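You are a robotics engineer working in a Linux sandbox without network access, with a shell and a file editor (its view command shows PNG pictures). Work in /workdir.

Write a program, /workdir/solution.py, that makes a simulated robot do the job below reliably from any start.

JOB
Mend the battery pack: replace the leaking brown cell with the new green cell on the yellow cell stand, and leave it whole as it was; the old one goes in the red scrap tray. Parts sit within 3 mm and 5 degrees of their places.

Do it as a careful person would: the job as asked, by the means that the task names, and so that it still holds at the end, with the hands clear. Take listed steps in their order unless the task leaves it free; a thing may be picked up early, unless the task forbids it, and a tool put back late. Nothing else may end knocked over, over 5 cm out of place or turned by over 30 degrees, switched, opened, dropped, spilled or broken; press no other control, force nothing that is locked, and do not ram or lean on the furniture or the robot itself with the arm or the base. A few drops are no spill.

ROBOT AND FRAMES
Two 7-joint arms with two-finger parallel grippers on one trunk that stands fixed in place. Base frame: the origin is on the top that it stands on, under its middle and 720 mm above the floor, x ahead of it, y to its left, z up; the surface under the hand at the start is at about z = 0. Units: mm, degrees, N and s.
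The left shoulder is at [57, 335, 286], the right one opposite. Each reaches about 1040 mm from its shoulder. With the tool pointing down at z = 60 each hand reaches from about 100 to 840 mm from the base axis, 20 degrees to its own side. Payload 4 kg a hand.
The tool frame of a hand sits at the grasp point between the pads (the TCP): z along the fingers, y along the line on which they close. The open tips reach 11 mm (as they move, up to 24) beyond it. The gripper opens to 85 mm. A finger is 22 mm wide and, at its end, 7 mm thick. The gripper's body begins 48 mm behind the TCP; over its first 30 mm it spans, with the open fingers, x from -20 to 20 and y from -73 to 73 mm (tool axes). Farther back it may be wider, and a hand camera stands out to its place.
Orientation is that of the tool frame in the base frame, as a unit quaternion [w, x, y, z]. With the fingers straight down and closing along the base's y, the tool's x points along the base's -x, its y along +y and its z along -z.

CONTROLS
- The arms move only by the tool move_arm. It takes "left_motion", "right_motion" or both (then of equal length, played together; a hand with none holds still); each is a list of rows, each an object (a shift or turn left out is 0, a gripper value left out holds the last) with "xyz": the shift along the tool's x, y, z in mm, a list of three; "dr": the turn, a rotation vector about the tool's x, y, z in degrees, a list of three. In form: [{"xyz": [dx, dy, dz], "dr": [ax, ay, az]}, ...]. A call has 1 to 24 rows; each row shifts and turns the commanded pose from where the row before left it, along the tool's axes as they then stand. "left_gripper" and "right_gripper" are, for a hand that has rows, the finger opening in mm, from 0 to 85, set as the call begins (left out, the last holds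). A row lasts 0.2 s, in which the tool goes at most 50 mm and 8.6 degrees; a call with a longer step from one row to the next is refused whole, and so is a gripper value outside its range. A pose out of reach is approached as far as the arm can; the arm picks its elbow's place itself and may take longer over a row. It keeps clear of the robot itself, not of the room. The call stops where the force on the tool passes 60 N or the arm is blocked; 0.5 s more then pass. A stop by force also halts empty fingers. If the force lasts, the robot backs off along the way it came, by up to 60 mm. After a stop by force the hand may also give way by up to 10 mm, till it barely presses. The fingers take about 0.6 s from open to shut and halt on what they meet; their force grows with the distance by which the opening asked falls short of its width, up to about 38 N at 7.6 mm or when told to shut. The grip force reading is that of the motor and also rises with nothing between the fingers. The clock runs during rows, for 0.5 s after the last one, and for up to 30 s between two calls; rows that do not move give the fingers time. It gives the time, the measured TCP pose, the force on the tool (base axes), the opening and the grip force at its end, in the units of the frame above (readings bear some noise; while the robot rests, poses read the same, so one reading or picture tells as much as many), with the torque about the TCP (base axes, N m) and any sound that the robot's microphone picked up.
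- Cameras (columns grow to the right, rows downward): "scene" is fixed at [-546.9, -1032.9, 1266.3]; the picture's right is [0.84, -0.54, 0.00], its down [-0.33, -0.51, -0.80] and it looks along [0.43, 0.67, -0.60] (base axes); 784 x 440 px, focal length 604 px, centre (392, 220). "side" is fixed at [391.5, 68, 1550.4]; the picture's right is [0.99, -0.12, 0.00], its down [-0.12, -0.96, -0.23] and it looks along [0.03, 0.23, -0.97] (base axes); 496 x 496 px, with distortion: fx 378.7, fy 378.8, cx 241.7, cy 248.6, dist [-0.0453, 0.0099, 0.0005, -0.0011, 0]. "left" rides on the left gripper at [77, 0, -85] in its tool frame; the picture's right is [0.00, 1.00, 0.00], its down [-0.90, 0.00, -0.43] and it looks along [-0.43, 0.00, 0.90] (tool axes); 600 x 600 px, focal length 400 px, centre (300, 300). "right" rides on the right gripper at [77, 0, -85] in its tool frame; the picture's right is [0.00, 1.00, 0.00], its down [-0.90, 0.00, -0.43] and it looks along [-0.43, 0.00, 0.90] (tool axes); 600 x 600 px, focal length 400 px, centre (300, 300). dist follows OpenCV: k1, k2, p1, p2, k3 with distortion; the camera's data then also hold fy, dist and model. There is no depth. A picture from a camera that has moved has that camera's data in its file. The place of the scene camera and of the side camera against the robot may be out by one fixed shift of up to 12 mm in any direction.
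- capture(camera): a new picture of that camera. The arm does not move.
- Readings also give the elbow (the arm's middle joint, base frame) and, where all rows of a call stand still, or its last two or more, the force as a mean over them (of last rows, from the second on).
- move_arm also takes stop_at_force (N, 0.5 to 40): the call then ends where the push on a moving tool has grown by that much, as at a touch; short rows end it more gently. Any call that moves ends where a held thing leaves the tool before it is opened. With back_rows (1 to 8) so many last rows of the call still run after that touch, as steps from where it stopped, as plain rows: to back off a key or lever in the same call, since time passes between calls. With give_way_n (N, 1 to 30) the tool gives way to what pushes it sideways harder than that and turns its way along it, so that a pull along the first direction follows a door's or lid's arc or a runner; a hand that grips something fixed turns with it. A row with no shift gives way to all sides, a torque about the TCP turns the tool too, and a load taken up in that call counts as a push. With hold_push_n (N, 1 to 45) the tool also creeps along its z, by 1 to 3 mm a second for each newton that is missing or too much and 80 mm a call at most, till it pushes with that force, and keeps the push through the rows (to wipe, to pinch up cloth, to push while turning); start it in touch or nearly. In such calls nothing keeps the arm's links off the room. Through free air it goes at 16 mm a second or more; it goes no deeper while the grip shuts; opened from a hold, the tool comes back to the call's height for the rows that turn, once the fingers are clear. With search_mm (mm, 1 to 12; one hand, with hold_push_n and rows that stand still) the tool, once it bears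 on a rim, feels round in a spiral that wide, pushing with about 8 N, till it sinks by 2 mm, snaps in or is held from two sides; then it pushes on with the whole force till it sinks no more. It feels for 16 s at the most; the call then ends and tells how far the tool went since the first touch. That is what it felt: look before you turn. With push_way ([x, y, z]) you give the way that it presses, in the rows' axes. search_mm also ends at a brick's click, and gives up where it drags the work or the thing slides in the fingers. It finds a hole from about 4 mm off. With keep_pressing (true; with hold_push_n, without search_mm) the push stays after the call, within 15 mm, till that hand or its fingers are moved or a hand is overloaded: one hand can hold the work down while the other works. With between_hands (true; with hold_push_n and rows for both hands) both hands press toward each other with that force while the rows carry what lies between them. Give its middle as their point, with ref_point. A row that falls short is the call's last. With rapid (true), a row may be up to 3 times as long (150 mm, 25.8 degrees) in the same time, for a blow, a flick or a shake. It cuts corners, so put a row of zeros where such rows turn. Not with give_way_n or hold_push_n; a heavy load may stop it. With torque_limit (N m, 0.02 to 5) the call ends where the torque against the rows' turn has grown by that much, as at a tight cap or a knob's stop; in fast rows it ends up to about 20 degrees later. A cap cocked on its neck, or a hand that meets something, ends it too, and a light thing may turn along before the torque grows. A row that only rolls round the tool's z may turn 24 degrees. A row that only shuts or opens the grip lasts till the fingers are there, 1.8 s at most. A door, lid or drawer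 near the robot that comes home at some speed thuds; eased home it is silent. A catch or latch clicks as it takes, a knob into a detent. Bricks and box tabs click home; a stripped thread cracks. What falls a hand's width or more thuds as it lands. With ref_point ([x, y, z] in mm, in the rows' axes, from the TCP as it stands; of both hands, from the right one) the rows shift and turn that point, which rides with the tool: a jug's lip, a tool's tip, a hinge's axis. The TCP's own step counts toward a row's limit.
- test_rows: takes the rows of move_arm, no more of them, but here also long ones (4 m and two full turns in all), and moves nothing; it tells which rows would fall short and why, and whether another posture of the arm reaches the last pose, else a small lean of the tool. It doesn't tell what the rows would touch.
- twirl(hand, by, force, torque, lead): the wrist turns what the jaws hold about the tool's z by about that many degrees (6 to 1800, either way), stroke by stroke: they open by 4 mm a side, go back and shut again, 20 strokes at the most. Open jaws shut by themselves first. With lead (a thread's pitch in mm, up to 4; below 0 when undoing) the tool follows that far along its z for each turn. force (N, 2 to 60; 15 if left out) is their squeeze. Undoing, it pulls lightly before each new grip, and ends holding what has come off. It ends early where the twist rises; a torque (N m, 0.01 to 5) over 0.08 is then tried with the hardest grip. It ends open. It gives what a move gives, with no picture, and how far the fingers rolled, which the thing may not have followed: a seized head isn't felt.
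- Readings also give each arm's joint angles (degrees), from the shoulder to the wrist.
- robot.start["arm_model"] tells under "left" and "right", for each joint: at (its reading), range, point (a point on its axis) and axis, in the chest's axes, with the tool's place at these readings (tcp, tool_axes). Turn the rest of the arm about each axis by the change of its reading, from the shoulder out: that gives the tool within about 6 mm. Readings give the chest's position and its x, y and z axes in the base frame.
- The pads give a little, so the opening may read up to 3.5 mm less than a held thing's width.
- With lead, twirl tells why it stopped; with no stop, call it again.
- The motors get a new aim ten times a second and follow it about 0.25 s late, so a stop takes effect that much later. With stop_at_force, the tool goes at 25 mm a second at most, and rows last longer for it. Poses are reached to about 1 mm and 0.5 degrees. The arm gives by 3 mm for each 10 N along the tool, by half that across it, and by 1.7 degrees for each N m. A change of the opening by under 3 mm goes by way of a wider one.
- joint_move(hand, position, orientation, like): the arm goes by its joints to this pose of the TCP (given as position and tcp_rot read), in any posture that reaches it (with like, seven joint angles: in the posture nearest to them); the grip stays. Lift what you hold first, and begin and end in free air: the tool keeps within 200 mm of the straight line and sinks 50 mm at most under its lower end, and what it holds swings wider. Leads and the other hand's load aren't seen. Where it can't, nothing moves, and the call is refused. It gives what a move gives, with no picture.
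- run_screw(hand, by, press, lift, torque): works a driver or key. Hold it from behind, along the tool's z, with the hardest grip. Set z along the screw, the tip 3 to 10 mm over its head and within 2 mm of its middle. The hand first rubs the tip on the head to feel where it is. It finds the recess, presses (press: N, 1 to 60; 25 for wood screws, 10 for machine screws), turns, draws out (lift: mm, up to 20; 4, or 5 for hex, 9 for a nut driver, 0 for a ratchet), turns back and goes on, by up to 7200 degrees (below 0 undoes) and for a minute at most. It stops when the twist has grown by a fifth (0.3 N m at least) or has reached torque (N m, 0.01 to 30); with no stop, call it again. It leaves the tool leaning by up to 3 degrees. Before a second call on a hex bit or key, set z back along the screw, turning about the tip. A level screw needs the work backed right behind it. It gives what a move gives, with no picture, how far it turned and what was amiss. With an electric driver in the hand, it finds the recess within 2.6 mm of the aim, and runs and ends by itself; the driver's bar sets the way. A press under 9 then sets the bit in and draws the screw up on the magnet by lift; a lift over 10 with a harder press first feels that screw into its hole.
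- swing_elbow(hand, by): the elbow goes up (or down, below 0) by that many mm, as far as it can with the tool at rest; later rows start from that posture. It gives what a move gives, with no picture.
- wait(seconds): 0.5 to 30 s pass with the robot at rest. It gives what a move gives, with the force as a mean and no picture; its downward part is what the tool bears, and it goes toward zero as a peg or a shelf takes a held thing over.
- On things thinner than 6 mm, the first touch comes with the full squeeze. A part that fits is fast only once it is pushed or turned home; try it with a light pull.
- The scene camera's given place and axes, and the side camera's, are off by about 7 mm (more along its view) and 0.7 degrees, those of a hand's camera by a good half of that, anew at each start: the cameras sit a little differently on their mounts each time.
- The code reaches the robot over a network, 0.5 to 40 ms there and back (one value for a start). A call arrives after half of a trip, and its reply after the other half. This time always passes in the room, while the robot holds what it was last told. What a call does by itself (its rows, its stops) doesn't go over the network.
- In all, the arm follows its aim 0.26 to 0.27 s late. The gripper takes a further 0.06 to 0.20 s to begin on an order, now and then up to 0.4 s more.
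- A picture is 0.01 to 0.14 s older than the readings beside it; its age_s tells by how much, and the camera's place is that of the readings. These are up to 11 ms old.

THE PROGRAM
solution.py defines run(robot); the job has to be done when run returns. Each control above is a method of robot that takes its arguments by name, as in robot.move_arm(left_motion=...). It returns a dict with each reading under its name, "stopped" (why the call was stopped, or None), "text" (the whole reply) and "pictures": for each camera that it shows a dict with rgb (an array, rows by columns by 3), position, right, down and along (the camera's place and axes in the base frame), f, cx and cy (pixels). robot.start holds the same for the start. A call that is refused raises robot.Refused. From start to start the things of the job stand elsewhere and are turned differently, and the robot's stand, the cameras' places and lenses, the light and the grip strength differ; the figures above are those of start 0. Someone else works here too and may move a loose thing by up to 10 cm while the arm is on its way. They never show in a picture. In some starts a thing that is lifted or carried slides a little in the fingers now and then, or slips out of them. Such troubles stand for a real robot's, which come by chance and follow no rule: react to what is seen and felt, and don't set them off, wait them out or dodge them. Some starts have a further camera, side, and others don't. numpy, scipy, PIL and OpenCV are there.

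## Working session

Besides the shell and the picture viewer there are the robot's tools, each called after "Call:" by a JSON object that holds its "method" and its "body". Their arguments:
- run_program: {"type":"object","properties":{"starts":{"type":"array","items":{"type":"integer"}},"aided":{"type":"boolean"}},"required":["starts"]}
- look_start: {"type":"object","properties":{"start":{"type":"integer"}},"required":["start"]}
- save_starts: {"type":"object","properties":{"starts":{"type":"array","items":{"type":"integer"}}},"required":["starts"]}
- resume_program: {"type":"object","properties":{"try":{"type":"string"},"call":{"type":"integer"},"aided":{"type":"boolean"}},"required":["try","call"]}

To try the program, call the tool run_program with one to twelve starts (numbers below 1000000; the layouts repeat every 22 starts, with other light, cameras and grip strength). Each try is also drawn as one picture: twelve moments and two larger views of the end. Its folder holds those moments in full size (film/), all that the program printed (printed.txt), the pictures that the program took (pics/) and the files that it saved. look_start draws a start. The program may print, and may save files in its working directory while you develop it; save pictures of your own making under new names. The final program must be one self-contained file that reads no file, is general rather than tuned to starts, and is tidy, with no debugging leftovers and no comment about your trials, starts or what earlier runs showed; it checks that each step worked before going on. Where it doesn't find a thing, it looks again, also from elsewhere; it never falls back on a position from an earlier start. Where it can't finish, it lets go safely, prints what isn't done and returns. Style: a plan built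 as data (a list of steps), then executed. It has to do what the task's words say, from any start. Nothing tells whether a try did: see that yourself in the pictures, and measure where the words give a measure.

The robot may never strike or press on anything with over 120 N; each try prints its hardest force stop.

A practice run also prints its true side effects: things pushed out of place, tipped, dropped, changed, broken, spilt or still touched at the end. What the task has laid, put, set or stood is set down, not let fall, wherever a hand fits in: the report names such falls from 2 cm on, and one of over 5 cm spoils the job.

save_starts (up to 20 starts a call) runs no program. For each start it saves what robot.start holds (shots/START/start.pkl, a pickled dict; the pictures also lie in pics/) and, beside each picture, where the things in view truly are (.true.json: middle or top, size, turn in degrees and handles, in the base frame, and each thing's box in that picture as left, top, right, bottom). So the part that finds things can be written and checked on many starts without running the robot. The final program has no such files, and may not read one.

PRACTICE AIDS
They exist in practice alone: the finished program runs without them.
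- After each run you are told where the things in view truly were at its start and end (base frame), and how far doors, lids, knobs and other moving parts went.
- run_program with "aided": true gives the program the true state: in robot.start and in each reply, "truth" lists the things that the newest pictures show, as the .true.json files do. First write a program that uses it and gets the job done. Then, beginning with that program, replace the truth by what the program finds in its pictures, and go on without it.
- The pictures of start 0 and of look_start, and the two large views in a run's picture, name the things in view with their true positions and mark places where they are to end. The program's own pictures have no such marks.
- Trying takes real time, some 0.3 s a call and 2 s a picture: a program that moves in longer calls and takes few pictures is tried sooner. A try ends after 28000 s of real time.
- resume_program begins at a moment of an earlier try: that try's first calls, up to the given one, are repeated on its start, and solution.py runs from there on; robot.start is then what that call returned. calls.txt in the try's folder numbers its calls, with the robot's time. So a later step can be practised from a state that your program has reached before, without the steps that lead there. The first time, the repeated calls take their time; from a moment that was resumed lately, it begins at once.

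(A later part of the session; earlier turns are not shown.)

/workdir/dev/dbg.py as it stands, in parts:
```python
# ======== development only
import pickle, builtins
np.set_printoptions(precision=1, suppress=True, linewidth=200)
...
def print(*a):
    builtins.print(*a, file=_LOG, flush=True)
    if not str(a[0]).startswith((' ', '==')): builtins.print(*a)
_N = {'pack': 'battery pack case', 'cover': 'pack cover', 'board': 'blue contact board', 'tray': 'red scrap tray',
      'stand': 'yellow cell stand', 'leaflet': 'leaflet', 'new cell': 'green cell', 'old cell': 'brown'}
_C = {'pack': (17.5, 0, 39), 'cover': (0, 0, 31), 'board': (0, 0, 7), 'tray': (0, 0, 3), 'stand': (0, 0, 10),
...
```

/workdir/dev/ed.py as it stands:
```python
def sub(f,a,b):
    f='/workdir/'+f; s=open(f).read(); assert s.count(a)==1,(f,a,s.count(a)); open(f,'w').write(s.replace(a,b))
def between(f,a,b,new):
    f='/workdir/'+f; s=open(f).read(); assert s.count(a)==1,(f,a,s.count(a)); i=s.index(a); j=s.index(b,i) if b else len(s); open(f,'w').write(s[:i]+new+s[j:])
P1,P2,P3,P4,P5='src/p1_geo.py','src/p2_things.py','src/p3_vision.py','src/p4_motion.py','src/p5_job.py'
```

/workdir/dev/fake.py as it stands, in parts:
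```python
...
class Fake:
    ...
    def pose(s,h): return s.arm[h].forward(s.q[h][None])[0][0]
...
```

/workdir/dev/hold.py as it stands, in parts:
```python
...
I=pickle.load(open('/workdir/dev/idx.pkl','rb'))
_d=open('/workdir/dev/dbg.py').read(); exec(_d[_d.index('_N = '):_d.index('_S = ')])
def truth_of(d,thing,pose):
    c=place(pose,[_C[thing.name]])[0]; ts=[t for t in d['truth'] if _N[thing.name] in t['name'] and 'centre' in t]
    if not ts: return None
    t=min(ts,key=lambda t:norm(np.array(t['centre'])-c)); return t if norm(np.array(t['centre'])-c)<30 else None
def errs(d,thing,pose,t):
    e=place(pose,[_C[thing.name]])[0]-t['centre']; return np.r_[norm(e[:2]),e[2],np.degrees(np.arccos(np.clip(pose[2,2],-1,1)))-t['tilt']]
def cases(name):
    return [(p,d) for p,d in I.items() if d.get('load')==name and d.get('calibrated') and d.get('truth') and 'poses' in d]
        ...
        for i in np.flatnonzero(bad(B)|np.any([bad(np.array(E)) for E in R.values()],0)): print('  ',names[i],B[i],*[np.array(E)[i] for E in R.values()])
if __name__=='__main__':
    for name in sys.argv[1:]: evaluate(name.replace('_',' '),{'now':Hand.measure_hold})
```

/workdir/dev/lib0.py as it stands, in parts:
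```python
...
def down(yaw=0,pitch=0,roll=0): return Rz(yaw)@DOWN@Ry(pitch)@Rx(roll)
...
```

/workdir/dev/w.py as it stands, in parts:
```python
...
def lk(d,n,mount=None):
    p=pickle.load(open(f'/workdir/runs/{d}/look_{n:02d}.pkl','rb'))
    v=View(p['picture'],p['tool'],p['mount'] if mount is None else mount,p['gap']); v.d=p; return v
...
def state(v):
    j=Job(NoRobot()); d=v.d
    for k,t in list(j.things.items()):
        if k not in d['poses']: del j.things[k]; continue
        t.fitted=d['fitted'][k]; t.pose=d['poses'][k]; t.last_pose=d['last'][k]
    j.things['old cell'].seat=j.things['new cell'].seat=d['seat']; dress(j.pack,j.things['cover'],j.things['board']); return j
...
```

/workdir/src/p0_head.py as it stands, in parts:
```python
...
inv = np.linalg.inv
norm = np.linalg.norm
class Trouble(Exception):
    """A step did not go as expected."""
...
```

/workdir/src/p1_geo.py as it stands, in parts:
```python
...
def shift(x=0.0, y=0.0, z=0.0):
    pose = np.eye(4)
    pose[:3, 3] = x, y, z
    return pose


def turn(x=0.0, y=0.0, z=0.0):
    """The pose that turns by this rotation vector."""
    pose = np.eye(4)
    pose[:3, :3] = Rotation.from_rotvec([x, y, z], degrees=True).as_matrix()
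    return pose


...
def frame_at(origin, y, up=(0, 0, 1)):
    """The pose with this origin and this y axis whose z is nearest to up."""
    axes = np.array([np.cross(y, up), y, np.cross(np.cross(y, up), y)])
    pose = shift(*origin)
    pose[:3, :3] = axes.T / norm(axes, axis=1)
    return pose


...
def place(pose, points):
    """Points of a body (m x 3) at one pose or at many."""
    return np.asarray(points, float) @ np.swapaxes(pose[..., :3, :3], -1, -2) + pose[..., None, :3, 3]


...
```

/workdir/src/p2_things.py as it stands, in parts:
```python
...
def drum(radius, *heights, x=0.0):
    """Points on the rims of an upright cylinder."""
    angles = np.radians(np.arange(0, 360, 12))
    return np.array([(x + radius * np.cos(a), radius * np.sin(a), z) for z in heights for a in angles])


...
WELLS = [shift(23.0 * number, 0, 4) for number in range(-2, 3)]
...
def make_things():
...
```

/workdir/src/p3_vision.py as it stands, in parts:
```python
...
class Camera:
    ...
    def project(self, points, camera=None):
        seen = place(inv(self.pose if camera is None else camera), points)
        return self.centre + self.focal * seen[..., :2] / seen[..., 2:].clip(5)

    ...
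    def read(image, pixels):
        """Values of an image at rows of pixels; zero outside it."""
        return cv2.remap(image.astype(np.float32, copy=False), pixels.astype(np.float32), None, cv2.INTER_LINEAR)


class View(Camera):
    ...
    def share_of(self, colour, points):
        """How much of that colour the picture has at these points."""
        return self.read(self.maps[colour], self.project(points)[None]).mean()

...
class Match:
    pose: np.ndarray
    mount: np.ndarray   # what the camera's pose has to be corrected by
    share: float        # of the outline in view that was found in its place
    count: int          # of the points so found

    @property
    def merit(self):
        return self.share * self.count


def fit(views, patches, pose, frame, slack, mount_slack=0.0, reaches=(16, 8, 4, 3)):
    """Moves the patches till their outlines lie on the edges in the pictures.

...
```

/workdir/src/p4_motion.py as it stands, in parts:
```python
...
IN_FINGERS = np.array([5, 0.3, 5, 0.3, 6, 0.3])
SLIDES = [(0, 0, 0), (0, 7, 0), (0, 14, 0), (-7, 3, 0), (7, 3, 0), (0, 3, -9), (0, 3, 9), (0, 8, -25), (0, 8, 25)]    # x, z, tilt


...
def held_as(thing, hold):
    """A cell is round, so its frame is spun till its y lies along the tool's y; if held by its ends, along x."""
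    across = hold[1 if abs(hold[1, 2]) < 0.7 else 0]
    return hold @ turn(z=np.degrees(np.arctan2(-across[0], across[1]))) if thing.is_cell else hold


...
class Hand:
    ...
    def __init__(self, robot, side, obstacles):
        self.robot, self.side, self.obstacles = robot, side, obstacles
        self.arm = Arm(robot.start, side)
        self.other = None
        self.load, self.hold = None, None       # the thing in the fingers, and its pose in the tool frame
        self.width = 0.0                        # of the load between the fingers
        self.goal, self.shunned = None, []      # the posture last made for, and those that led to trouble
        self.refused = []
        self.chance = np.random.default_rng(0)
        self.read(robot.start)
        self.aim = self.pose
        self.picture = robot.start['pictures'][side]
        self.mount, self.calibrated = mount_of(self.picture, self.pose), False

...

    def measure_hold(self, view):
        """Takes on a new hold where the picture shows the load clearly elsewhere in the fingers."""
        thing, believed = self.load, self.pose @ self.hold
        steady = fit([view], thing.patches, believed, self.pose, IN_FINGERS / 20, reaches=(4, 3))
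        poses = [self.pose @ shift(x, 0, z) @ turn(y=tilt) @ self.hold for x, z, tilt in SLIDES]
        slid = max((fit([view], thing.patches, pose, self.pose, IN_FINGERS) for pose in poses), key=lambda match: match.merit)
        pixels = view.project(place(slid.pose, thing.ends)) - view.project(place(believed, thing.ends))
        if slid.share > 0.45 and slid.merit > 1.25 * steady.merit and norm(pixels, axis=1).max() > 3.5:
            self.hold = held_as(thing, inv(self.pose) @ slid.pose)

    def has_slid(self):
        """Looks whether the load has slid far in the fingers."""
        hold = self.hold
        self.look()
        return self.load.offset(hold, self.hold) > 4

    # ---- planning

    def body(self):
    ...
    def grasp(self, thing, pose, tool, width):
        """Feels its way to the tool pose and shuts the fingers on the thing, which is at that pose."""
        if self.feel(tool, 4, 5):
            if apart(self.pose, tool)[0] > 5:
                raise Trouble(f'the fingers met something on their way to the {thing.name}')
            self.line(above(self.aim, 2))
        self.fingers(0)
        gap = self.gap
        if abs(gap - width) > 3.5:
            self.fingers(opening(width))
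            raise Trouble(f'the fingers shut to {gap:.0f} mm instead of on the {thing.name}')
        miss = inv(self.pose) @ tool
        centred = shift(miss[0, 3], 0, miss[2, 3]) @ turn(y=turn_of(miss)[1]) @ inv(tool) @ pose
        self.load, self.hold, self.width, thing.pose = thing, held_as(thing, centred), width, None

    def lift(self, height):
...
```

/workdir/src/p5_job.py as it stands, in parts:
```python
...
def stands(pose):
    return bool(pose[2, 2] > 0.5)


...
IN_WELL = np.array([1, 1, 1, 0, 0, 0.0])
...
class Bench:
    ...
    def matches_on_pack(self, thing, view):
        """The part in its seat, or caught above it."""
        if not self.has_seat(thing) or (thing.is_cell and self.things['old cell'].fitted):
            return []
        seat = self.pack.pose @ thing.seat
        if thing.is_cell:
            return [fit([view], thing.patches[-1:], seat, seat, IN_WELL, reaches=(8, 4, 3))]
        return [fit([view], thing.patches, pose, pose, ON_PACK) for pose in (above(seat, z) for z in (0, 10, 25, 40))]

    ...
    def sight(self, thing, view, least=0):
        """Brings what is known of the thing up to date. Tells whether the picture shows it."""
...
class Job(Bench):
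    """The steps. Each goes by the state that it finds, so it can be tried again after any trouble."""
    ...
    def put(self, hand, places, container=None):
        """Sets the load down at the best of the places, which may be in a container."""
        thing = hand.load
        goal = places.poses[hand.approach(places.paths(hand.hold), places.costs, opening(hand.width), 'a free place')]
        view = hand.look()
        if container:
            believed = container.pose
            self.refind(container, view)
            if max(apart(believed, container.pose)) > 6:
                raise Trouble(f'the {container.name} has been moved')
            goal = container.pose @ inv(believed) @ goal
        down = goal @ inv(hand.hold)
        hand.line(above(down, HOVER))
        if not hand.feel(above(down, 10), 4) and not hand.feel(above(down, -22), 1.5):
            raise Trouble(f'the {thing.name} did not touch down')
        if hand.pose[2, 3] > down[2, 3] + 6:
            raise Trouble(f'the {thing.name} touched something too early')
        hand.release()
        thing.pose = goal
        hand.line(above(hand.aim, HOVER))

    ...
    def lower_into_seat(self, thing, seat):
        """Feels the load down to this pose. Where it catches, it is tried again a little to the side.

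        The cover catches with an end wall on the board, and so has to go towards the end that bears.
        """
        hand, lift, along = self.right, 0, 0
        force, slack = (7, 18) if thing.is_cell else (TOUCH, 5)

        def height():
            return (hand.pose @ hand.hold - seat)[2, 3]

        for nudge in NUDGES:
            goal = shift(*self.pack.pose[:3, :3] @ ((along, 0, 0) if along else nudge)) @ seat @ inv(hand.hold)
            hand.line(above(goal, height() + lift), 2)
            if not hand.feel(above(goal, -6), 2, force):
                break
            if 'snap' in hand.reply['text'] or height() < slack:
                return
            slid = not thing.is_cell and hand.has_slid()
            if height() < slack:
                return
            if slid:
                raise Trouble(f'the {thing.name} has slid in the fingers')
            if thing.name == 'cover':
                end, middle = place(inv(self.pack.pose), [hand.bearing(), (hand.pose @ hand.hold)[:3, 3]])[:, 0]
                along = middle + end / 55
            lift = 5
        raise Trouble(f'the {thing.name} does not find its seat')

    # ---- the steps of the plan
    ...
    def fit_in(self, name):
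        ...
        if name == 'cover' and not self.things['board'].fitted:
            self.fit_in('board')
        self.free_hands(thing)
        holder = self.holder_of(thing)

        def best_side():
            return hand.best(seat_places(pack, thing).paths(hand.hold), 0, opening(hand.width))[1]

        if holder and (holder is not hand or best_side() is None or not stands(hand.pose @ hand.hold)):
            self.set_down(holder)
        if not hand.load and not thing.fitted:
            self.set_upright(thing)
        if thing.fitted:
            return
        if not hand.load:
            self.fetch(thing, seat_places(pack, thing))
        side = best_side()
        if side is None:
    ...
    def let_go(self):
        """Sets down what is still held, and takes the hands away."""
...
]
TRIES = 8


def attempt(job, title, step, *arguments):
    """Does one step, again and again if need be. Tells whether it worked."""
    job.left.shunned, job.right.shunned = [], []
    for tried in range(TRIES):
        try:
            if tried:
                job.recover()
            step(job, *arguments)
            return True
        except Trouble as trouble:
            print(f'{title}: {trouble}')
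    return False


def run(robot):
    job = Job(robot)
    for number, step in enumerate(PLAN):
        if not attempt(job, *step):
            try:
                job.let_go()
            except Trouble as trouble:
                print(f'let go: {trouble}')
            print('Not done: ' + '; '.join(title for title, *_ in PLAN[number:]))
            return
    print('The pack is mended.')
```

```bash
cd /workdir && cat > dev/t.py <<'E'
exec(open('/workdir/dev/hold.py').read().split("if __name__")[0])
SINK=np.array([.1,.02,5,.02,.2,.02])
for name in sys.argv[1:]:
  name=name.replace('_',' '); thing=make_things()[name]; print(name)
  for p,d in cases(name):
    view=lk(*p.split('/')[-2:-1],int(p.split('_')[-1][:-4])); tool=d['tool']; believed=tool@d['hold']; t=truth_of(d,thing,believed)
    if t is None: continue
    plumb = frame_at(tool[:3, 3], tool[:3, 1]); mx=lambda L:max(L,key=lambda m:m.merit)
    looks=[thing.patches]+[thing.patches[:-1]+[('white',drum(8.7,65.2))]]*thing.is_cell
    steady=mx(fit([view], P, believed, tool, IN_FINGERS / 20, reaches=(4, 3)) for P in looks)
    sunk=mx(fit([view], P, plumb@shift(z=-z)@inv(plumb)@believed, plumb, SINK,reaches=(8,4,3)) for z in (0,4,8,12,16,20) for P in looks)
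    free=mx(fit([view], thing.patches, tool @ shift(x, 0, z) @ turn(y=tilt) @ d['hold'], tool, IN_FINGERS) for x,z,tilt in SLIDES)
    px=lambda m:norm(view.project(place(m.pose, thing.ends)) - view.project(place(believed, thing.ends)),axis=1).max()
    r=free.merit/max(steady.merit,sunk.merit,1)
    if r>1.12 and px(free)>3.5: print('  %-28s r %.2f shares %.2f %.2f %.2f px %4.1f'%(p[14:-4],r,steady.share,sunk.share,free.share,px(free)),errs(d,thing,believed,t),errs(d,thing,sunk.pose,t),errs(d,thing,free.pose,t))
E
(python dev/t.py new_cell old_cell > /tmp/a.txt &  python dev/t.py cover board > /tmp/b.txt; wait); cat /tmp/a.txt /tmp/b.txt | grep -v '030_start10/look_[23][89123]\|030_start4/look_2[6-9]'
```

```text
new cell
  022_start4/look_20           r 10.78 shares 0.23 0.25 0.86 px  4.6 [ 0.6 -0.7 -1. ] [ 0.6  0.1 -0.9] [ 0.5 -0.1 -0.7]
  025_start44/look_20          r 12.51 shares 0.28 0.27 1.00 px  4.4 [0.9 0.  0.1] [ 0.9 -0.1  0.1] [0.4 0.7 0.3]
  025_start47/look_20          r 1.49 shares 0.23 0.79 0.98 px 27.4 [ 1.  11.3 -0.7] [ 0.9  0.4 -0.7] [ 0.2 -0.3 -0.4]
  025_start55/look_20          r 12.75 shares 0.20 0.22 0.82 px  4.6 [ 0.7 -0.1  0.3] [0.7 1.2 0.3] [ 0.6 -0.1  0.6]
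  028_start61/look_25          r 2.28 shares 0.63 0.66 1.00 px  3.8 [ 0.6  0.3 -0.9] [ 0.5  0.5 -1. ] [ 0.4  0.  -0.5]
  030_start10/look_27          r 1.26 shares 0.63 0.63 0.59 px 44.9 [ 2.1  1.8 -1.7] [ 2.1  1.7 -1.7] [21.8 16.4  8.4]
  030_start10/look_34          r 2.76 shares 0.26 0.26 0.53 px 51.2 [ 25.4  13.1 -11.9] [ 25.4  13.1 -11.9] [ 1.   0.2 -0.1]
  030_start4/look_25           r 1.62 shares 0.40 0.45 0.49 px 43.9 [0.2 0.6 0.3] [0.2 1.8 0.3] [21.3 11.1  8.6]
  037_start1104/look_29        r 2.03 shares 0.71 0.73 1.00 px  6.9 [ 2.5 -1.7  3.1] [ 2.4 -0.5  3.1] [0.3 1.3 1. ]
  037_start1105/look_24        r 1.19 shares 0.62 0.61 0.74 px 14.1 [ 0.7 -0.5  0.2] [ 0.7 -1.   0.2] [ 3.7 -2.6  5.3]
  037_start1105/look_34        r 1.23 shares 0.75 0.68 1.00 px 18.8 [ 0.1 -1.3  0.1] [ 0.1 -2.4  0.1] [ 4.  -1.9  7. ]
  037_start1105/look_37        r 1.46 shares 0.44 0.43 0.55 px  8.4 [0.3 0.  0.2] [0.3 0.5 0.2] [ 3.  -2.3  2.5]
  037_start1105/look_38        r 3.52 shares 0.36 0.38 0.70 px  8.3 [ 2.7 -2.3 -2.9] [ 2.6 -2.2 -2.8] [ 0.2  0.  -0.2]
  038_start1135/look_23        r 4.05 shares 0.41 0.41 0.81 px  7.5 [ 2.3 -1.2  2.9] [2.3 0.7 2.8] [ 0.5 -0.1  0.2]
  038_start1138/look_33        r 3.36 shares 0.30 0.30 0.54 px 13.6 [ 0.2 -2.5  4. ] [ 0.2 -2.4  4. ] [ 1.8 -1.1 -1.4]
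  038_start1140/look_23        r 1.56 shares 0.66 0.65 0.85 px  3.5 [ 0.6 -0.4  0.5] [ 0.6 -1.9  0.5] [ 1.4 -1.9  1.1]
  038_start1140/look_24        r 1.83 shares 0.76 0.70 1.00 px  4.0 [ 1.6 -1.3 -1.9] [ 1.5 -1.1 -1.7] [ 0.6 -0.6 -0.4]
old cell
  022_start1/look_16           r 1.30 shares 0.65 0.65 0.75 px  4.9 [ 1.3  1.  -0.2] [ 1.1  0.3 -0.5] [ 0.7 -1.2 -1. ]
  022_start4/look_16           r 2.61 shares 0.26 0.58 0.89 px 12.2 [10.2  6.   2.2] [10.1  2.5  2.4] [ 0.7 -0.3  0.3]
  023_start35/look_16          r 1.59 shares 0.36 0.64 0.78 px 15.1 [ 7.1  3.9 -0.3] [ 7.1  1.9 -0.1] [ 0.6  0.4 -0.1]
  025_start44/look_16          r 2.47 shares 0.49 0.55 0.85 px  3.9 [ 0.4 -0.1  0. ] [ 0.5 -0.8  0.1] [ 0.6 -0.4  0.1]
  025_start45/look_16          r 1.45 shares 0.58 0.61 0.73 px  4.0 [1.4 0.5 0. ] [ 1.4 -1.  -0.1] [ 1.1 -1.1 -0.6]
  025_start47/look_16          r 3.32 shares 0.35 0.40 0.72 px 10.7 [1.1 2.3 3.9] [ 1.1 -2.2  3.9] [ 0.7  0.  -0.3]
  025_start49/look_16          r 1.13 shares 0.71 0.70 0.76 px  5.3 [ 1.7  1.3 -0.1] [ 1.3 -5.4  0.3] [ 0.9 -1.6 -1.1]
  032_start5/look_18           r 3.54 shares 0.33 0.31 0.63 px  4.6 [1.5 0.4 0. ] [1.4 1.9 0.1] [ 3.  -0.9  1. ]
  032_start5/look_19           r 1.71 shares 0.41 0.42 0.54 px 18.1 [ 6.8 -7.9 -2.7] [ 6.8 -7.9 -2.7] [ 4.6 -2.6  2.4]
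  032_start5/look_20           r 2.28 shares 0.48 0.51 0.77 px 16.6 [  3.  -14.9   3.1] [  3.  -15.8   3.2] [ 0.3 -1.8 -0.3]
  032_start5/look_21           r 2.73 shares 0.46 0.46 0.76 px 12.1 [  1.2 -14.9   5.8] [  1.3 -15.4   5.9] [ 0.7 -1.  -0.8]
  032_start5/look_22           r 3.04 shares 0.43 0.43 0.74 px 13.8 [  0.8 -18.6   8.9] [  0.7 -18.9   8.8] [ 0.6 -1.4 -0.4]
  032_start5/look_23           r 1.97 shares 0.54 0.60 0.83 px 13.3 [  0.6 -19.    8.9] [  1.  -12.2   8.6] [ 0.9 -0.6 -1.3]
  032_start5/look_24           r 1.85 shares 0.57 0.60 0.77 px 13.2 [  0.4 -19.7   9.8] [  0.4 -19.7   9.8] [ 0.6 -1.3 -1.2]
  032_start5/look_25           r 2.08 shares 0.49 0.49 0.65 px 12.6 [  1.1 -19.9  11.2] [  1.1 -19.5  11.3] [ 0.8 -2.7 -1.8]
  032_start5/look_26           r 2.42 shares 0.47 0.48 0.68 px  7.8 [ 18.1  -6.7 -15.7] [ 18.1  -6.6 -15.7] [ 5.  -1.9 -3.8]
  033_start5/look_18           r 1.27 shares 0.51 0.52 0.60 px  4.1 [ 1.1 -0.2 -1. ] [ 1.1  0.9 -1. ] [ 1.8 -0.8 -0.7]
  035_start23/look_18          r 1.31 shares 0.51 0.50 0.60 px  4.9 [1.8 0.3 0.2] [1.6 1.1 0.3] [ 1.6 -0.4  0.1]
  037_start1105/look_19        r 1.17 shares 0.58 0.59 0.64 px  4.8 [1.  0.3 0.1] [0.8 0.8 0.2] [0.9 0.3 0.9]
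  038_start1132/look_28        r 1.63 shares 0.28 0.45 0.56 px 14.5 [1.7 3.1 6.9] [ 1.7 -3.5  7. ] [0.2 0.6 0.5]
cover
  022_start1/look_26           r 2.23 shares 0.57 0.60 0.90 px  4.3 [ 1.2 -0.3  0.2] [ 1.  -1.3  0.5] [0.3 0.1 0.2]
  022_start4/look_26           r 4.40 shares 0.26 0.46 0.94 px  7.7 [ 1.4  2.1 -1.9] [ 1.7  4.6 -1.7] [0.3 0.3 0.2]
  022_start7/look_26           r 4.89 shares 0.11 0.41 0.90 px 19.1 [ 1.  12.8  0.2] [0.9 3.5 0.2] [0.2 0.  0.8]
  023_start28/look_11          r 6.92 shares 0.09 0.25 0.68 px  6.0 [ 0.6  0.7 -0.8] [ 0.6 -6.  -0.9] [0.7 0.4 0.1]
  023_start31/look_29          r 2.82 shares 0.46 0.48 0.82 px  4.8 [ 1.8 -0.4  0.3] [1.9 0.1 0.7] [ 0.3 -0.7  0.7]
  023_start35/look_27          r 1.16 shares 0.01 0.86 0.93 px 13.6 [ 1.3 10.   0.1] [1.2 0.9 0.2] [0.3 0.6 0.2]
  023_start36/look_29          r 1.25 shares 0.27 0.81 0.91 px 12.3 [0.6 6.2 0.1] [ 0.4 -0.9  0.1] [ 0.2 -0.5  0.4]
  025_start46/look_11          r 1.62 shares 0.25 0.47 0.60 px  8.0 [0.5 4.8 0.1] [ 0.5 -1.4  0.1] [ 0.8 -0.2  0.5]
  025_start47/look_11          r 1.88 shares 0.52 0.71 0.98 px  8.8 [ 0.5  1.5 -0.8] [ 0.5 -1.6 -0.8] [ 1.  -0.9  0.7]
  025_start60/look_11          r 13.27 shares 0.20 0.25 0.94 px 58.8 [  5.4   5.7 -18.9] [  5.3  -0.2 -18.9] [ 1.3  0.5 -0.1]
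  025_start61/look_28          r 3.19 shares 0.24 0.37 0.68 px  4.3 [ 0.2 -0.6  0.2] [ 0.4 -2.8  0.6] [ 1.  -0.5  0.3]
  028_start56/look_41          r 1.67 shares 0.50 0.51 0.67 px  3.7 [0.8 0.2 0. ] [ 0.3 -0.6  0.6] [0.3 0.8 0.2]
  028_start60/look_11          r 1.33 shares 0.72 0.73 0.84 px  8.5 [ 0.6 -0.3 -1.8] [ 0.7 -1.6 -1.6] [ 1.3 -0.1 -0.4]
  028_start60/look_12          r 1.38 shares 0.69 0.64 0.81 px 13.9 [ 0.5  1.7 -4.4] [ 0.8 -1.5 -3.2] [ 0.9  0.1 -0.2]
  028_start60/look_13          r 3.86 shares 0.22 0.42 0.83 px 35.2 [  2.5   5.1 -10.7] [  2.1  -2.6 -10.2] [1.6 1.3 0.4]
  028_start60/look_14          r 4.39 shares 0.28 0.39 0.85 px 37.3 [  2.7   4.  -11.9] [  2.5  -2.9 -11.6] [1.2 0.4 0.6]
  028_start60/look_15          r 15.81 shares 0.10 0.15 0.57 px 73.2 [ 14.1   0.2 -19.8] [ 14.1 -16.9 -19.9] [ 5.5 -2.7 -6.4]
  030_start10/look_47          r 5.08 shares 0.09 0.42 0.95 px  5.9 [ 1.6 -0.2  0.2] [ 1.6 -7.7  0.1] [0.3 0.3 0.3]
  030_start4/look_54           r 30.79 shares 0.03 0.10 0.85 px 106.8 [  7.6  25.3 -28. ] [  7.5   6.2 -27.9] [0.7 1.3 1. ]
  030_start4/look_55           r 1.40 shares 0.63 0.60 0.75 px 14.4 [ 0.8  4.8 -2.5] [ 1.1  4.3 -2.7] [1.5 1.4 0.8]
  030_start60/look_11          r 1.20 shares 0.74 0.75 0.82 px  3.8 [ 0.7 -0.3 -0.8] [ 0.6  0.1 -0.5] [ 0.5  0.3 -0.1]
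  032_start0/look_11           r 1.67 shares 0.53 0.53 0.70 px  5.4 [1.6 0.1 0. ] [ 1.4 -0.7  0.4] [1.3 0.3 0.3]
  033_start3/look_52           r 1.18 shares 0.69 0.76 0.83 px  7.2 [ 1.   3.2 -2.8] [ 0.3  0.1 -1.1] [ 0.6 -0.  -0.4]
  035_start0/look_35           r 1.30 shares 0.62 0.70 0.80 px  7.0 [ 1.9 -3.   4.6] [ 1.9 -1.   4.6] [ 1.5 -0.6  4.2]
  035_start0/look_37           r 4.55 shares 0.33 0.44 0.94 px  3.9 [ 0.9 -0.8 -0.8] [ 0.7  0.1 -0.3] [ 1.1 -0.3 -0.3]
  037_start1104/look_50        r 3.62 shares 0.37 0.39 0.74 px  5.0 [ 0.6 -0.2  0.1] [0.5 1.6 1.1] [ 0.8 -1.3  0.2]
  037_start1105/look_49        r 51.68 shares 0.05 0.08 0.85 px 123.3 [ 8.5  1.8 -6.5] [ 8.5  0.9 -6.4] [ 0.9 -0.1  0.1]
  037_start1105/look_55        r 1.50 shares 0.45 0.71 0.86 px  6.3 [0.7 3.2 0.1] [ 0.7 -0.2  0.2] [ 0.4 -0.3  0.1]
  037_start1107/look_48        r 2.12 shares 0.62 0.64 0.93 px 15.2 [ 1.4 -0.4 -0.1] [ 1.3  0.2 -0.1] [ 2.  -0.5 -0. ]
  037_start1107/look_50        r 1.34 shares 0.56 0.53 0.65 px  8.9 [ 1.9 -0.4  0.3] [ 1.5 -0.9  0.6] [ 0.9 -0.4  0.3]
  037_start1108/look_43        r 1.25 shares 0.01 0.72 0.81 px 21.3 [ 1.  16.6  0.1] [1.  0.6 0.1] [0.2 0.3 0.6]
  037_start1109/look_43        r 1.86 shares 0.49 0.52 0.69 px  7.0 [ 0.9  1.1 -1.1] [ 0.8  1.1 -1. ] [ 1.8  0.2 -0.4]
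  038_start1125/look_60        r 1.39 shares 0.54 0.53 0.64 px  4.4 [ 0.3 -0.2  0.1] [ 0.3 -0.6  0.3] [ 1.  -0.2  0.7]
  038_start1128/look_45        r 1.22 shares 0.86 0.88 0.97 px  6.1 [ 0.7 -0.6  0.1] [ 0.7 -0.1  0.1] [ 1.1  0.1 -0. ]
  038_start1132/look_59        r 1.81 shares 0.09 0.11 0.15 px 65.0 [0.7 2.4 0.1] [ 0.6 -0.   0.1] [ 6.5 11.6 14.3]
  038_start1132/look_60        r 1.66 shares 0.08 0.14 0.18 px  4.1 [0.7 1.6 0.3] [ 0.7 -1.3  0.1] [ 0.7 -1.1  0.3]
  038_start1137/look_47        r 1.15 shares 0.82 0.77 0.88 px  4.3 [ 1.6 -1.1 -0.9] [ 1.4 -0.9 -0.9] [ 1.7 -0.9 -0.8]
  038_start1137/look_49        r 1.85 shares 0.42 0.46 0.62 px  3.9 [ 0.5 -0.3 -0.8] [ 0.7 -1.8 -0.7] [ 0.3 -0.7 -0.3]
  038_start1141/look_13        r 1.36 shares 0.51 0.79 0.94 px  5.2 [1.3 2.5 0.2] [ 1.4 -0.3  0.2] [ 1.5 -0.2  0.1]
board
  022_start1/look_13           r 4.77 shares 0.22 0.47 1.00 px  4.6 [ 1.1 -0.3  0. ] [ 1.1 -7.9  0.4] [ 0.5 -0.   0.7]
  022_start1/look_23           r 8.00 shares 0.21 0.36 1.00 px  5.3 [0.9 0.  0.1] [ 0.8 -8.7  0.4] [0.6 0.3 0.6]
  023_start31/look_13          r 4.61 shares 0.32 0.46 1.00 px  3.6 [1.  1.5 0.2] [ 1.3 -6.6  0.4] [0.6 0.6 0.5]
  023_start31/look_23          r 7.61 shares 0.24 0.36 1.00 px  3.5 [1.  0.4 0.3] [ 1.1 -7.4  0.5] [0.1 0.6 0.7]
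  023_start35/look_23          r 1.38 shares 0.86 0.82 1.00 px  3.6 [ 1.2 -0.1  0.1] [ 0.9 -0.6  0.2] [0.5 0.2 0.7]
  025_start51/look_13          r 2.74 shares 0.51 0.59 0.97 px  3.5 [ 0.2 -0.2 -0.8] [ 0.2  1.1 -0.7] [ 0.5  0.8 -0.3]
  025_start56/look_13          r 1.54 shares 0.80 0.77 0.99 px  4.4 [ 1.  -0.5 -0.8] [ 1.   1.6 -0.8] [ 0.7  0.6 -0.2]
  025_start60/look_14          r 8.95 shares 0.33 0.33 1.00 px  4.1 [ 0.5 -0.1  0.2] [0.5 2.2 0.3] [0.3 1.8 0.1]
  025_start60/look_24          r 1.14 shares 0.83 0.94 1.00 px  4.2 [ 0.8  0.6 -0.8] [ 0.9  2.9 -0.8] [ 0.8  2.  -0.3]
  030_start12/look_14          r 3.24 shares 0.56 0.50 1.00 px  3.7 [ 0.7 -0.4 -1. ] [ 0.5 -4.3 -0.8] [ 0.5  0.9 -0.8]
  030_start4/look_14           r 1.61 shares 0.78 0.72 0.99 px  4.8 [ 1.1 -0.1 -0.9] [ 1.   1.8 -0.8] [ 0.4  0.9 -0.6]
  030_start61/look_14          r 6.46 shares 0.36 0.34 0.90 px  5.0 [1.3 0.1 0. ] [1.1 1.8 0.1] [0.5 1.7 0.3]
  032_start1/look_14           r 3.62 shares 0.52 0.49 0.99 px  4.0 [ 1.4 -0.  -2. ] [ 1.3 -0.5 -1.5] [ 0.9  1.6 -1.6]
  035_start0/look_31           r 1.17 shares 0.69 0.81 0.88 px  3.6 [ 0.5 -0.2 -0.7] [ 0.4  0.8 -0.6] [ 0.4  1.1 -0.4]
  037_start1101/look_14        r 1.14 shares 0.80 0.93 0.99 px  4.0 [ 0.7  0.  -0.6] [ 0.9  2.  -0.6] [ 1.   1.8 -0.6]
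  038_start1128/look_18        r 1.17 shares 0.90 0.91 1.00 px  4.1 [ 1.7 -0.4 -2. ] [ 1.7  1.8 -1.9] [ 1.3  1.2 -1.7]
  038_start1133/look_14        r 1.14 shares 0.94 0.77 1.00 px  4.7 [ 0.8  0.  -0.9] [ 0.3 -0.1 -0.2] [ 0.7  1.2 -0.6]
  038_start1137/look_36        r 12.64 shares 0.24 0.25 0.88 px  4.0 [ 0.8 -0.6  5.3] [  2.8 -10.2   5.3] [ 0.5 -0.4  4.8]
```

```bash
cd /workdir && cat > dev/t0.py <<'E'
exec(open('/workdir/dev/ed.py').read())
between(P4,"    def measure_hold(self, view):","    def has_slid",'''    def measure_hold(self, view):
        """Takes on a new hold where the picture shows the load clearly elsewhere: sunk, as is usual, or else swung."""
        def best(slides, looks, frame, slack, **options):
            poses = [frame @ shift(x, 0, z) @ turn(y=tilt) @ inv(frame) @ believed for x, z, tilt in slides]
            return max((fit([view], patches, pose, frame, slack, **options) for pose in poses for patches in looks),
                       key=lambda match: match.merit)

        thing, believed = self.load, self.pose @ self.hold
        steady = best([(0, 0, 0)], thing.looks, self.pose, IN_FINGERS / 20, reaches=(4, 3))
        sunk = best(SINKS, thing.looks, frame_at(self.pose[:3, 3], self.pose[:3, 1]), SINKING, reaches=(8, 4, 3))
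        swung = best(SLIDES, [thing.patches], self.pose, IN_FINGERS)
        doubt = 1.6 if thing.is_cell else 1.25
        for match, least in ((sunk, 1.1 * steady.merit), (swung, doubt * max(steady.merit, sunk.merit))):
            pixels = view.project(place(match.pose, thing.ends)) - view.project(place(believed, thing.ends))
            if match.share > 0.45 and match.merit > least and norm(pixels, axis=1).max() > 3.5:
                self.hold = held_as(thing, inv(self.pose) @ match.pose)

''')
sub(P4,"""SLIDES = [(0, 0, 0), (0, 7, 0), (0, 14, 0), (-7, 3, 0), (7, 3, 0), (0, 3, -9), (0, 3, 9), (0, 8, -25), (0, 8, 25)]    # x, z, tilt
""","""SINKING = np.array([0.1, 0.02, 5, 0.02, 0.2, 0.02])
SINKS = [(0, -depth, 0) for depth in range(0, 21, 4)]       # x, z, tilt
SLIDES = [(0, 0, 0), (0, 7, 0), (0, 14, 0), (-7, 3, 0), (7, 3, 0), (0, 3, -9), (0, 3, 9), (0, 8, -25), (0, 8, 25)]
""")
sub(P2,"""    @property
    def flip(self):""","""    @property
    def looks(self):
        \"\"\"Its patches; for a cell also those that it shows when glare whitens the rim of its top.\"\"\"
        return [self.patches] + [self.patches[:-1] + [('white', drum(8.7, 65.2))]] * self.is_cell

    @property
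    def flip(self):""")
sub(P5,"return [fit([view], thing.patches[-1:], seat, seat, IN_WELL, reaches=(8, 4, 3))]","return [fit([view], patches[-1:], seat, seat, IN_WELL, reaches=(8, 4, 3)) for patches in thing.looks]")
E
python dev/t0.py && cat > dev/t.py <<'E'
exec(open('/workdir/dev/w.py').read())
import re
rows=[]
for f in sorted(glob.glob('/workdir/runs/0[23]*/log.txt')):
    L=open(f).read().split('\n'); run=f.split('/')[-2]
    for i,l in enumerate(L):
        if l.startswith(('== find the leaking','== see that the pack holds')):
            m=next((re.match(r'  #(\d+) pack',x) for x in L[i+1:i+6] if re.match(r'  #(\d+) pack',x)),None)
            if not m: continue
            try: v=lk(run,int(m[1])); j=state(v)
            except Exception as e: continue
            if not j.sight(j.pack,v,30): continue
            rims=[place(j.pack.pose@w,drum(8.4,64.5)) for w in WELLS]
            g=np.array([v.share_of('green',r) for r in rims]); b=np.array([v.share_of('brown',r) for r in rims])
            rows.append((run,int(m[1]),'leak' in l,g,b))
np.set_printoptions(precision=2)
A=[r for r in rows if r[2]]; B=[r for r in rows if not r[2]]; print(len(A),len(B))
for r in sorted(A,key=lambda r:np.diff(np.sort(r[3]-r[4]))[0])[:8]: print(r)
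print()
for r in sorted(B,key=lambda r:(r[3]-r[4]).min())[:8]: print(r)
print('brown share of the old cell',np.percentile([r[4].max() for r in A],[0,5,50]))
E
python dev/t.py
```

```text
62 20
('033_start1', 16, True, array([0.53, 0.73, 0.81, 0.  , 0.68], dtype=float32), array([0.  , 0.  , 0.  , 0.22, 0.  ], dtype=float32))
('025_start60', 15, True, array([0.98, 0.96, 0.9 , 0.  , 0.66], dtype=float32), array([0.  , 0.  , 0.  , 0.18, 0.  ], dtype=float32))
('038_start1139', 16, True, array([1.  , 0.99, 0.83, 0.  , 0.62], dtype=float32), array([0.  , 0.  , 0.  , 0.23, 0.  ], dtype=float32))
('035_start23', 16, True, array([1.  , 1.  , 0.91, 0.  , 0.62], dtype=float32), array([0.  , 0.  , 0.  , 0.23, 0.  ], dtype=float32))
('038_start1125', 21, True, array([1.  , 1.  , 0.97, 0.  , 0.65], dtype=float32), array([0.  , 0.  , 0.  , 0.22, 0.  ], dtype=float32))
('032_start1', 16, True, array([1.  , 1.  , 0.93, 0.  , 0.63], dtype=float32), array([0.  , 0.  , 0.  , 0.24, 0.  ], dtype=float32))
('022_start1', 14, True, array([1.  , 1.  , 0.95, 0.  , 0.64], dtype=float32), array([0.  , 0.  , 0.  , 0.25, 0.  ], dtype=float32))
('037_start1107', 17, True, array([1.  , 1.  , 1.  , 0.  , 0.62], dtype=float32), array([0.  , 0.  , 0.  , 0.27, 0.  ], dtype=float32))

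('038_start1128', 30, False, array([0.83, 0.9 , 0.95, 0.68, 0.45], dtype=float32), array([0., 0., 0., 0., 0.], dtype=float32))
('038_start1125', 45, False, array([1.  , 1.  , 0.96, 0.97, 0.59], dtype=float32), array([0., 0., 0., 0., 0.], dtype=float32))
('037_start1107', 40, False, array([0.99, 1.  , 1.  , 0.71, 0.61], dtype=float32), array([0., 0., 0., 0., 0.], dtype=float32))
('037_start1104', 40, False, array([0.63, 0.81, 0.97, 0.98, 0.98], dtype=float32), array([0., 0., 0., 0., 0.], dtype=float32))
('038_start1139', 30, False, array([0.99, 1.  , 0.95, 0.77, 0.64], dtype=float32), array([0., 0., 0., 0., 0.], dtype=float32))
('037_start1101', 33, False, array([1.  , 1.  , 0.98, 0.99, 0.66], dtype=float32), array([0., 0., 0., 0., 0.], dtype=float32))
('037_start1108', 35, False, array([1.  , 1.  , 0.9 , 0.93, 0.67], dtype=float32), array([0., 0., 0., 0., 0.], dtype=float32))
('037_start1105', 40, False, array([0.98, 1.  , 1.  , 0.78, 0.72], dtype=float32), array([0., 0., 0., 0., 0.], dtype=float32))
brown share of the old cell [0.18 0.22 0.34]
```

```bash
cd /workdir && cat > dev/t0.py <<'E'
exec(open('/workdir/dev/ed.py').read())
sub(P5,"if hand.pose[2, 3] > down[2, 3] + 6:","if hand.pose[2, 3] > down[2, 3] + 12:")
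sub(P5,"""            lift = 5
        raise Trouble(f'the {thing.name} does not find its seat')""","""            lift = 5
        hand.sure_hold = False
        raise Trouble(f'the {thing.name} does not find its seat')""")
sub(P5,"""        if holder and (holder is not hand or best_side() is None or not stands(hand.pose @ hand.hold)):
""","""        if holder and not (holder is hand and hand.sure_hold and stands(hand.pose @ hand.hold) and best_side() is not None):
""")
sub(P4,"""        self.width = 0.0                        # of the load between the fingers
""","""        self.width = 0.0                        # of the load between the fingers
        self.sure_hold = True                   # till the load fails to go where it should
""")
sub(P4,"""        self.load, self.hold, self.width, thing.pose = thing, held_as(thing, centred), width, None
""","""        self.load, self.hold, self.width, self.sure_hold = thing, held_as(thing, centred), width, True
        thing.pose = None
""")
sub(P5,"""        except Trouble as trouble:
            print(f'{title}: {trouble}')
    return False""","""        except Exception as trouble:    # whatever it is, the hands must not be left in the midst of things
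            print(f'{title}: {trouble}')
    return False""")
sub(P5,"""            try:
                job.let_go()
            except Trouble as trouble:
                print(f'let go: {trouble}')
""","""            attempt(job, 'let go', Job.let_go, tries=1)
""")
sub(P5,"""]
TRIES = 8


def attempt(job, title, step, *arguments):""","""]


def attempt(job, title, step, *arguments, tries=8):""")
sub(P5,"for tried in range(TRIES):","for tried in range(tries):")
sub('dev/dbg.py',"""    builtins.print(*a, file=_LOG, flush=True)
""","""    builtins.print(*a, file=_LOG, flush=True)
    e = sys.exc_info()[1]
    if e is not None and not isinstance(e, Trouble) and type(e).__name__ != 'Refused': builtins.print('CRASH', traceback.format_exc(), file=_LOG, flush=True); builtins.print('CRASH', traceback.format_exc()[-600:])
""")
sub('dev/dbg.py',"import pickle, builtins","import pickle, builtins, sys, traceback")
E
python dev/t0.py && cat dev/fake.py | head -120
```

```text
import os
os.environ['OMP_NUM_THREADS']='1'; os.environ['OPENBLAS_NUM_THREADS']='1'
import pickle,json,glob,sys,time
exec(''.join(open(f'/workdir/src/{f}').read() for f in sorted(os.listdir('/workdir/src')) if f.endswith('.py')))
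np.set_printoptions(precision=0,suppress=True,linewidth=200)
FLIP=int(os.environ.get('FLIP',0))
def layout(i):
    T={}
    for f in glob.glob(f'/workdir/shots/{i}/pics/*.true.json'):
        for t in json.load(open(f))['things']: T[t['name']]=t
    c=lambda n:(T[n].get('centre') or T[n]['top'])[:2]
    P={'pack':flat(*c('pack cover'),T['battery pack case']['yaw']),'tray':flat(*c('red scrap tray'),T['red scrap tray']['yaw'])}
    P['stand']=flat(*c('yellow cell stand'),T['yellow cell stand']['yaw']) if 'yellow cell stand' in T else flat(180,-125,0)
    P['leaflet']=flat(*c('leaflet'),T['leaflet']['yaw']+90)@shift(x=-95.5)@turn(y=28.8)
    g=T['green cell']; P['new cell']=flat(*c('green cell'),{2:-63,12:162}.get(i,0)+FLIP)@(LYING if g['tilt']>45 else np.eye(4))
    return P
class Fake:
    class Refused(Exception): pass
    def __init__(s,i):
        s.start=pickle.load(open(f'/workdir/shots/{i}/start.pkl','rb')); s.arm={h:Arm(s.start,h) for h in('left','right')}
        s.q={h:np.array(s.start[h+'_joint angles']) for h in s.arm}; s.gap=dict(left=85,right=85); s.t=0; s.calls=0; s.pics=0; s.want=None; s.hops=0; s.top=0; s.job=None
    def pose(s,h): return s.arm[h].forward(s.q[h][None])[0][0]
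    def reply(s,stopped=None):
        r=dict(stopped=stopped,text='heard: pop snap',time=s.t); s.calls+=1
        for h in s.arm:
            T=s.pose(h); x,y,z,w=Rotation.from_matrix(T[:3,:3]).as_quat()
            r.update({h+'_position':T[:3,3],h+'_tcp_rot':[w,x,y,z],h+'_joint angles':s.q[h],h+'_finger_gap':s.gap[h],h+'_ft_force':[0,0,0]})
        return r
    def joint_move(s,hand,position,orientation,like):
        if s.job and getattr(s.job,hand).load:
            H=getattr(s.job,hand); s.top=max(s.top,place(s.arm[hand].forward(np.linspace(s.q[hand],like,8))[0]@H.hold,H.load.points(1e3))[...,2].min(1).max())
        s.t+=.7+np.abs(np.array(like)-s.q[hand]).max()/20; s.q[hand]=np.array(like); s.hops+=1; return s.reply()
    def move_arm(s,**k):
        h='left' if 'left_motion' in k else 'right'; T=s.pose(h)
        if h+'_gripper' in k: s.gap[h]=k[h+'_gripper'] or s.want or 0
        for r in k[h+'_motion']:
            T=T@shift(*r['xyz'])@turn(*r.get('dr',(0,0,0))); s.q[h]=s.arm[h].follow(s.q[h][None],T[None])[0][0]; s.t+=.2
        s.t+=.5
        if s.arm[h].room(s.q[h])<0: print('LIMIT',h,s.q[h])
        return s.reply()
def harness(i,verbose=False,upto=None,change=None):
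    R=Fake(i); P=layout(i); log=[]
    if change: change(P)
    job=R.job=Job(R); job.P=P; job.log=log; job.R=R; well=WELLS[int(os.environ.get('WELL',3))]
    class FV(Camera):
        def __init__(s,*a):
            super().__init__(*a); s.calibrated=True
            s.maps={'table':~s.paint([place(p,job.things[n].points(30)) for n,p in P.items()]+[drum(55,0,286,x=60)+(0,y,0) for y in(-330,330)]+[lattice((-200,-900,0),(900,-372,0),50)])}
        def share_of(s,colour,pts):
            if sys._getframe(1).f_code.co_name=='scrap_old_cell': return .1
            if sys._getframe(1).f_code.co_name=='inspect': n=sys._getframe(1).f_locals['name']; return float(norm(pts.mean(0)-place(P[n],job.things[n].mark).mean(0))<5)
            if sys._getframe(2).f_code.co_name=='check_cells' or sys._getframe(3).f_code.co_name=='check_cells': return float(colour=='green')
            return float((norm((pts.mean(0)-(P['pack']@well)[:3,3])[:2])<5)==(colour=='brown'))
    def look(s): R.pics+=1; return FV(s.picture,s.pose,s.mount,s.gap)
    Hand.look=look
    Bench.search=lambda s,thing,view,least=0:Match(P[thing.name].copy(),np.eye(4),1,100)
    globals()['fit']=lambda views,patches,pose,*a,**k:Match(pose,np.eye(4),1,100)
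    def feel(s,goal,step=2,force=3.5):
        fn=sys._getframe(1).f_code.co_name
        up=22 if (fn=='put' and step<2) else 8 if (fn=='pull_cover' and force==5) or force==10 else 6 if fn=='lower_into_seat' else 0
        s.line(above(goal,up),step); return up>0
    Hand.feel=feel; Hand.weight=lambda s:5*(sys._getframe(1).f_code.co_name=='secure_cover')
    if not hasattr(Hand,'_grasp'): Hand._grasp=Hand.grasp; Hand._release=Hand.release; Job._po=Job.plan_opening
    def lean(T): return round(np.degrees(np.arccos(np.clip(-T[2,2],-1,1))))
    def grasp(s,t,*a):
        R.want=a[-1]; Hand._grasp(s,t,*a); R.want=None; P.pop(t.name,None); log.append(f"{s.side[0]}^{t.name.split()[0]}:{lean(s.pose)}")
    def release(s):
        t=s.load; Hand._release(s); p=P[t.name]=t.last_pose; log.append(f"v{p[0,3]:.0f},{p[1,3]:.0f}l{lean(s.pose)}t{180-lean(p)}h{R.top:.0f}"); R.top=0
    def po(s):
        a,b=Job._po(s); log.append(f'hold{lean(b[1])}'); return a,b
    Hand.grasp=grasp; Hand.release=release; Job.plan_opening=po
    globals()['print']=lambda *a:log.append('!!'+str(a[0])) if not str(a[0]).startswith(' ') else None
    import builtins; t0=time.time()
    for st in PLAN[:upto]:
        t=time.time(); tt=R.t
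        if not attempt(job,*st): log.append('FAILED'); break
        if verbose: builtins.print(f'{st[0]}: cpu {time.time()-t:.1f} sim {R.t-tt:.0f}')
    builtins.print(i,f'cpu{time.time()-t0:.0f} sim{R.t:.0f} c{R.calls} p{R.pics}',' '.join(log),flush=True); return job
if __name__=='__main__':
    for i in sys.argv[1:]: harness(int(i),len(sys.argv)==2)
```

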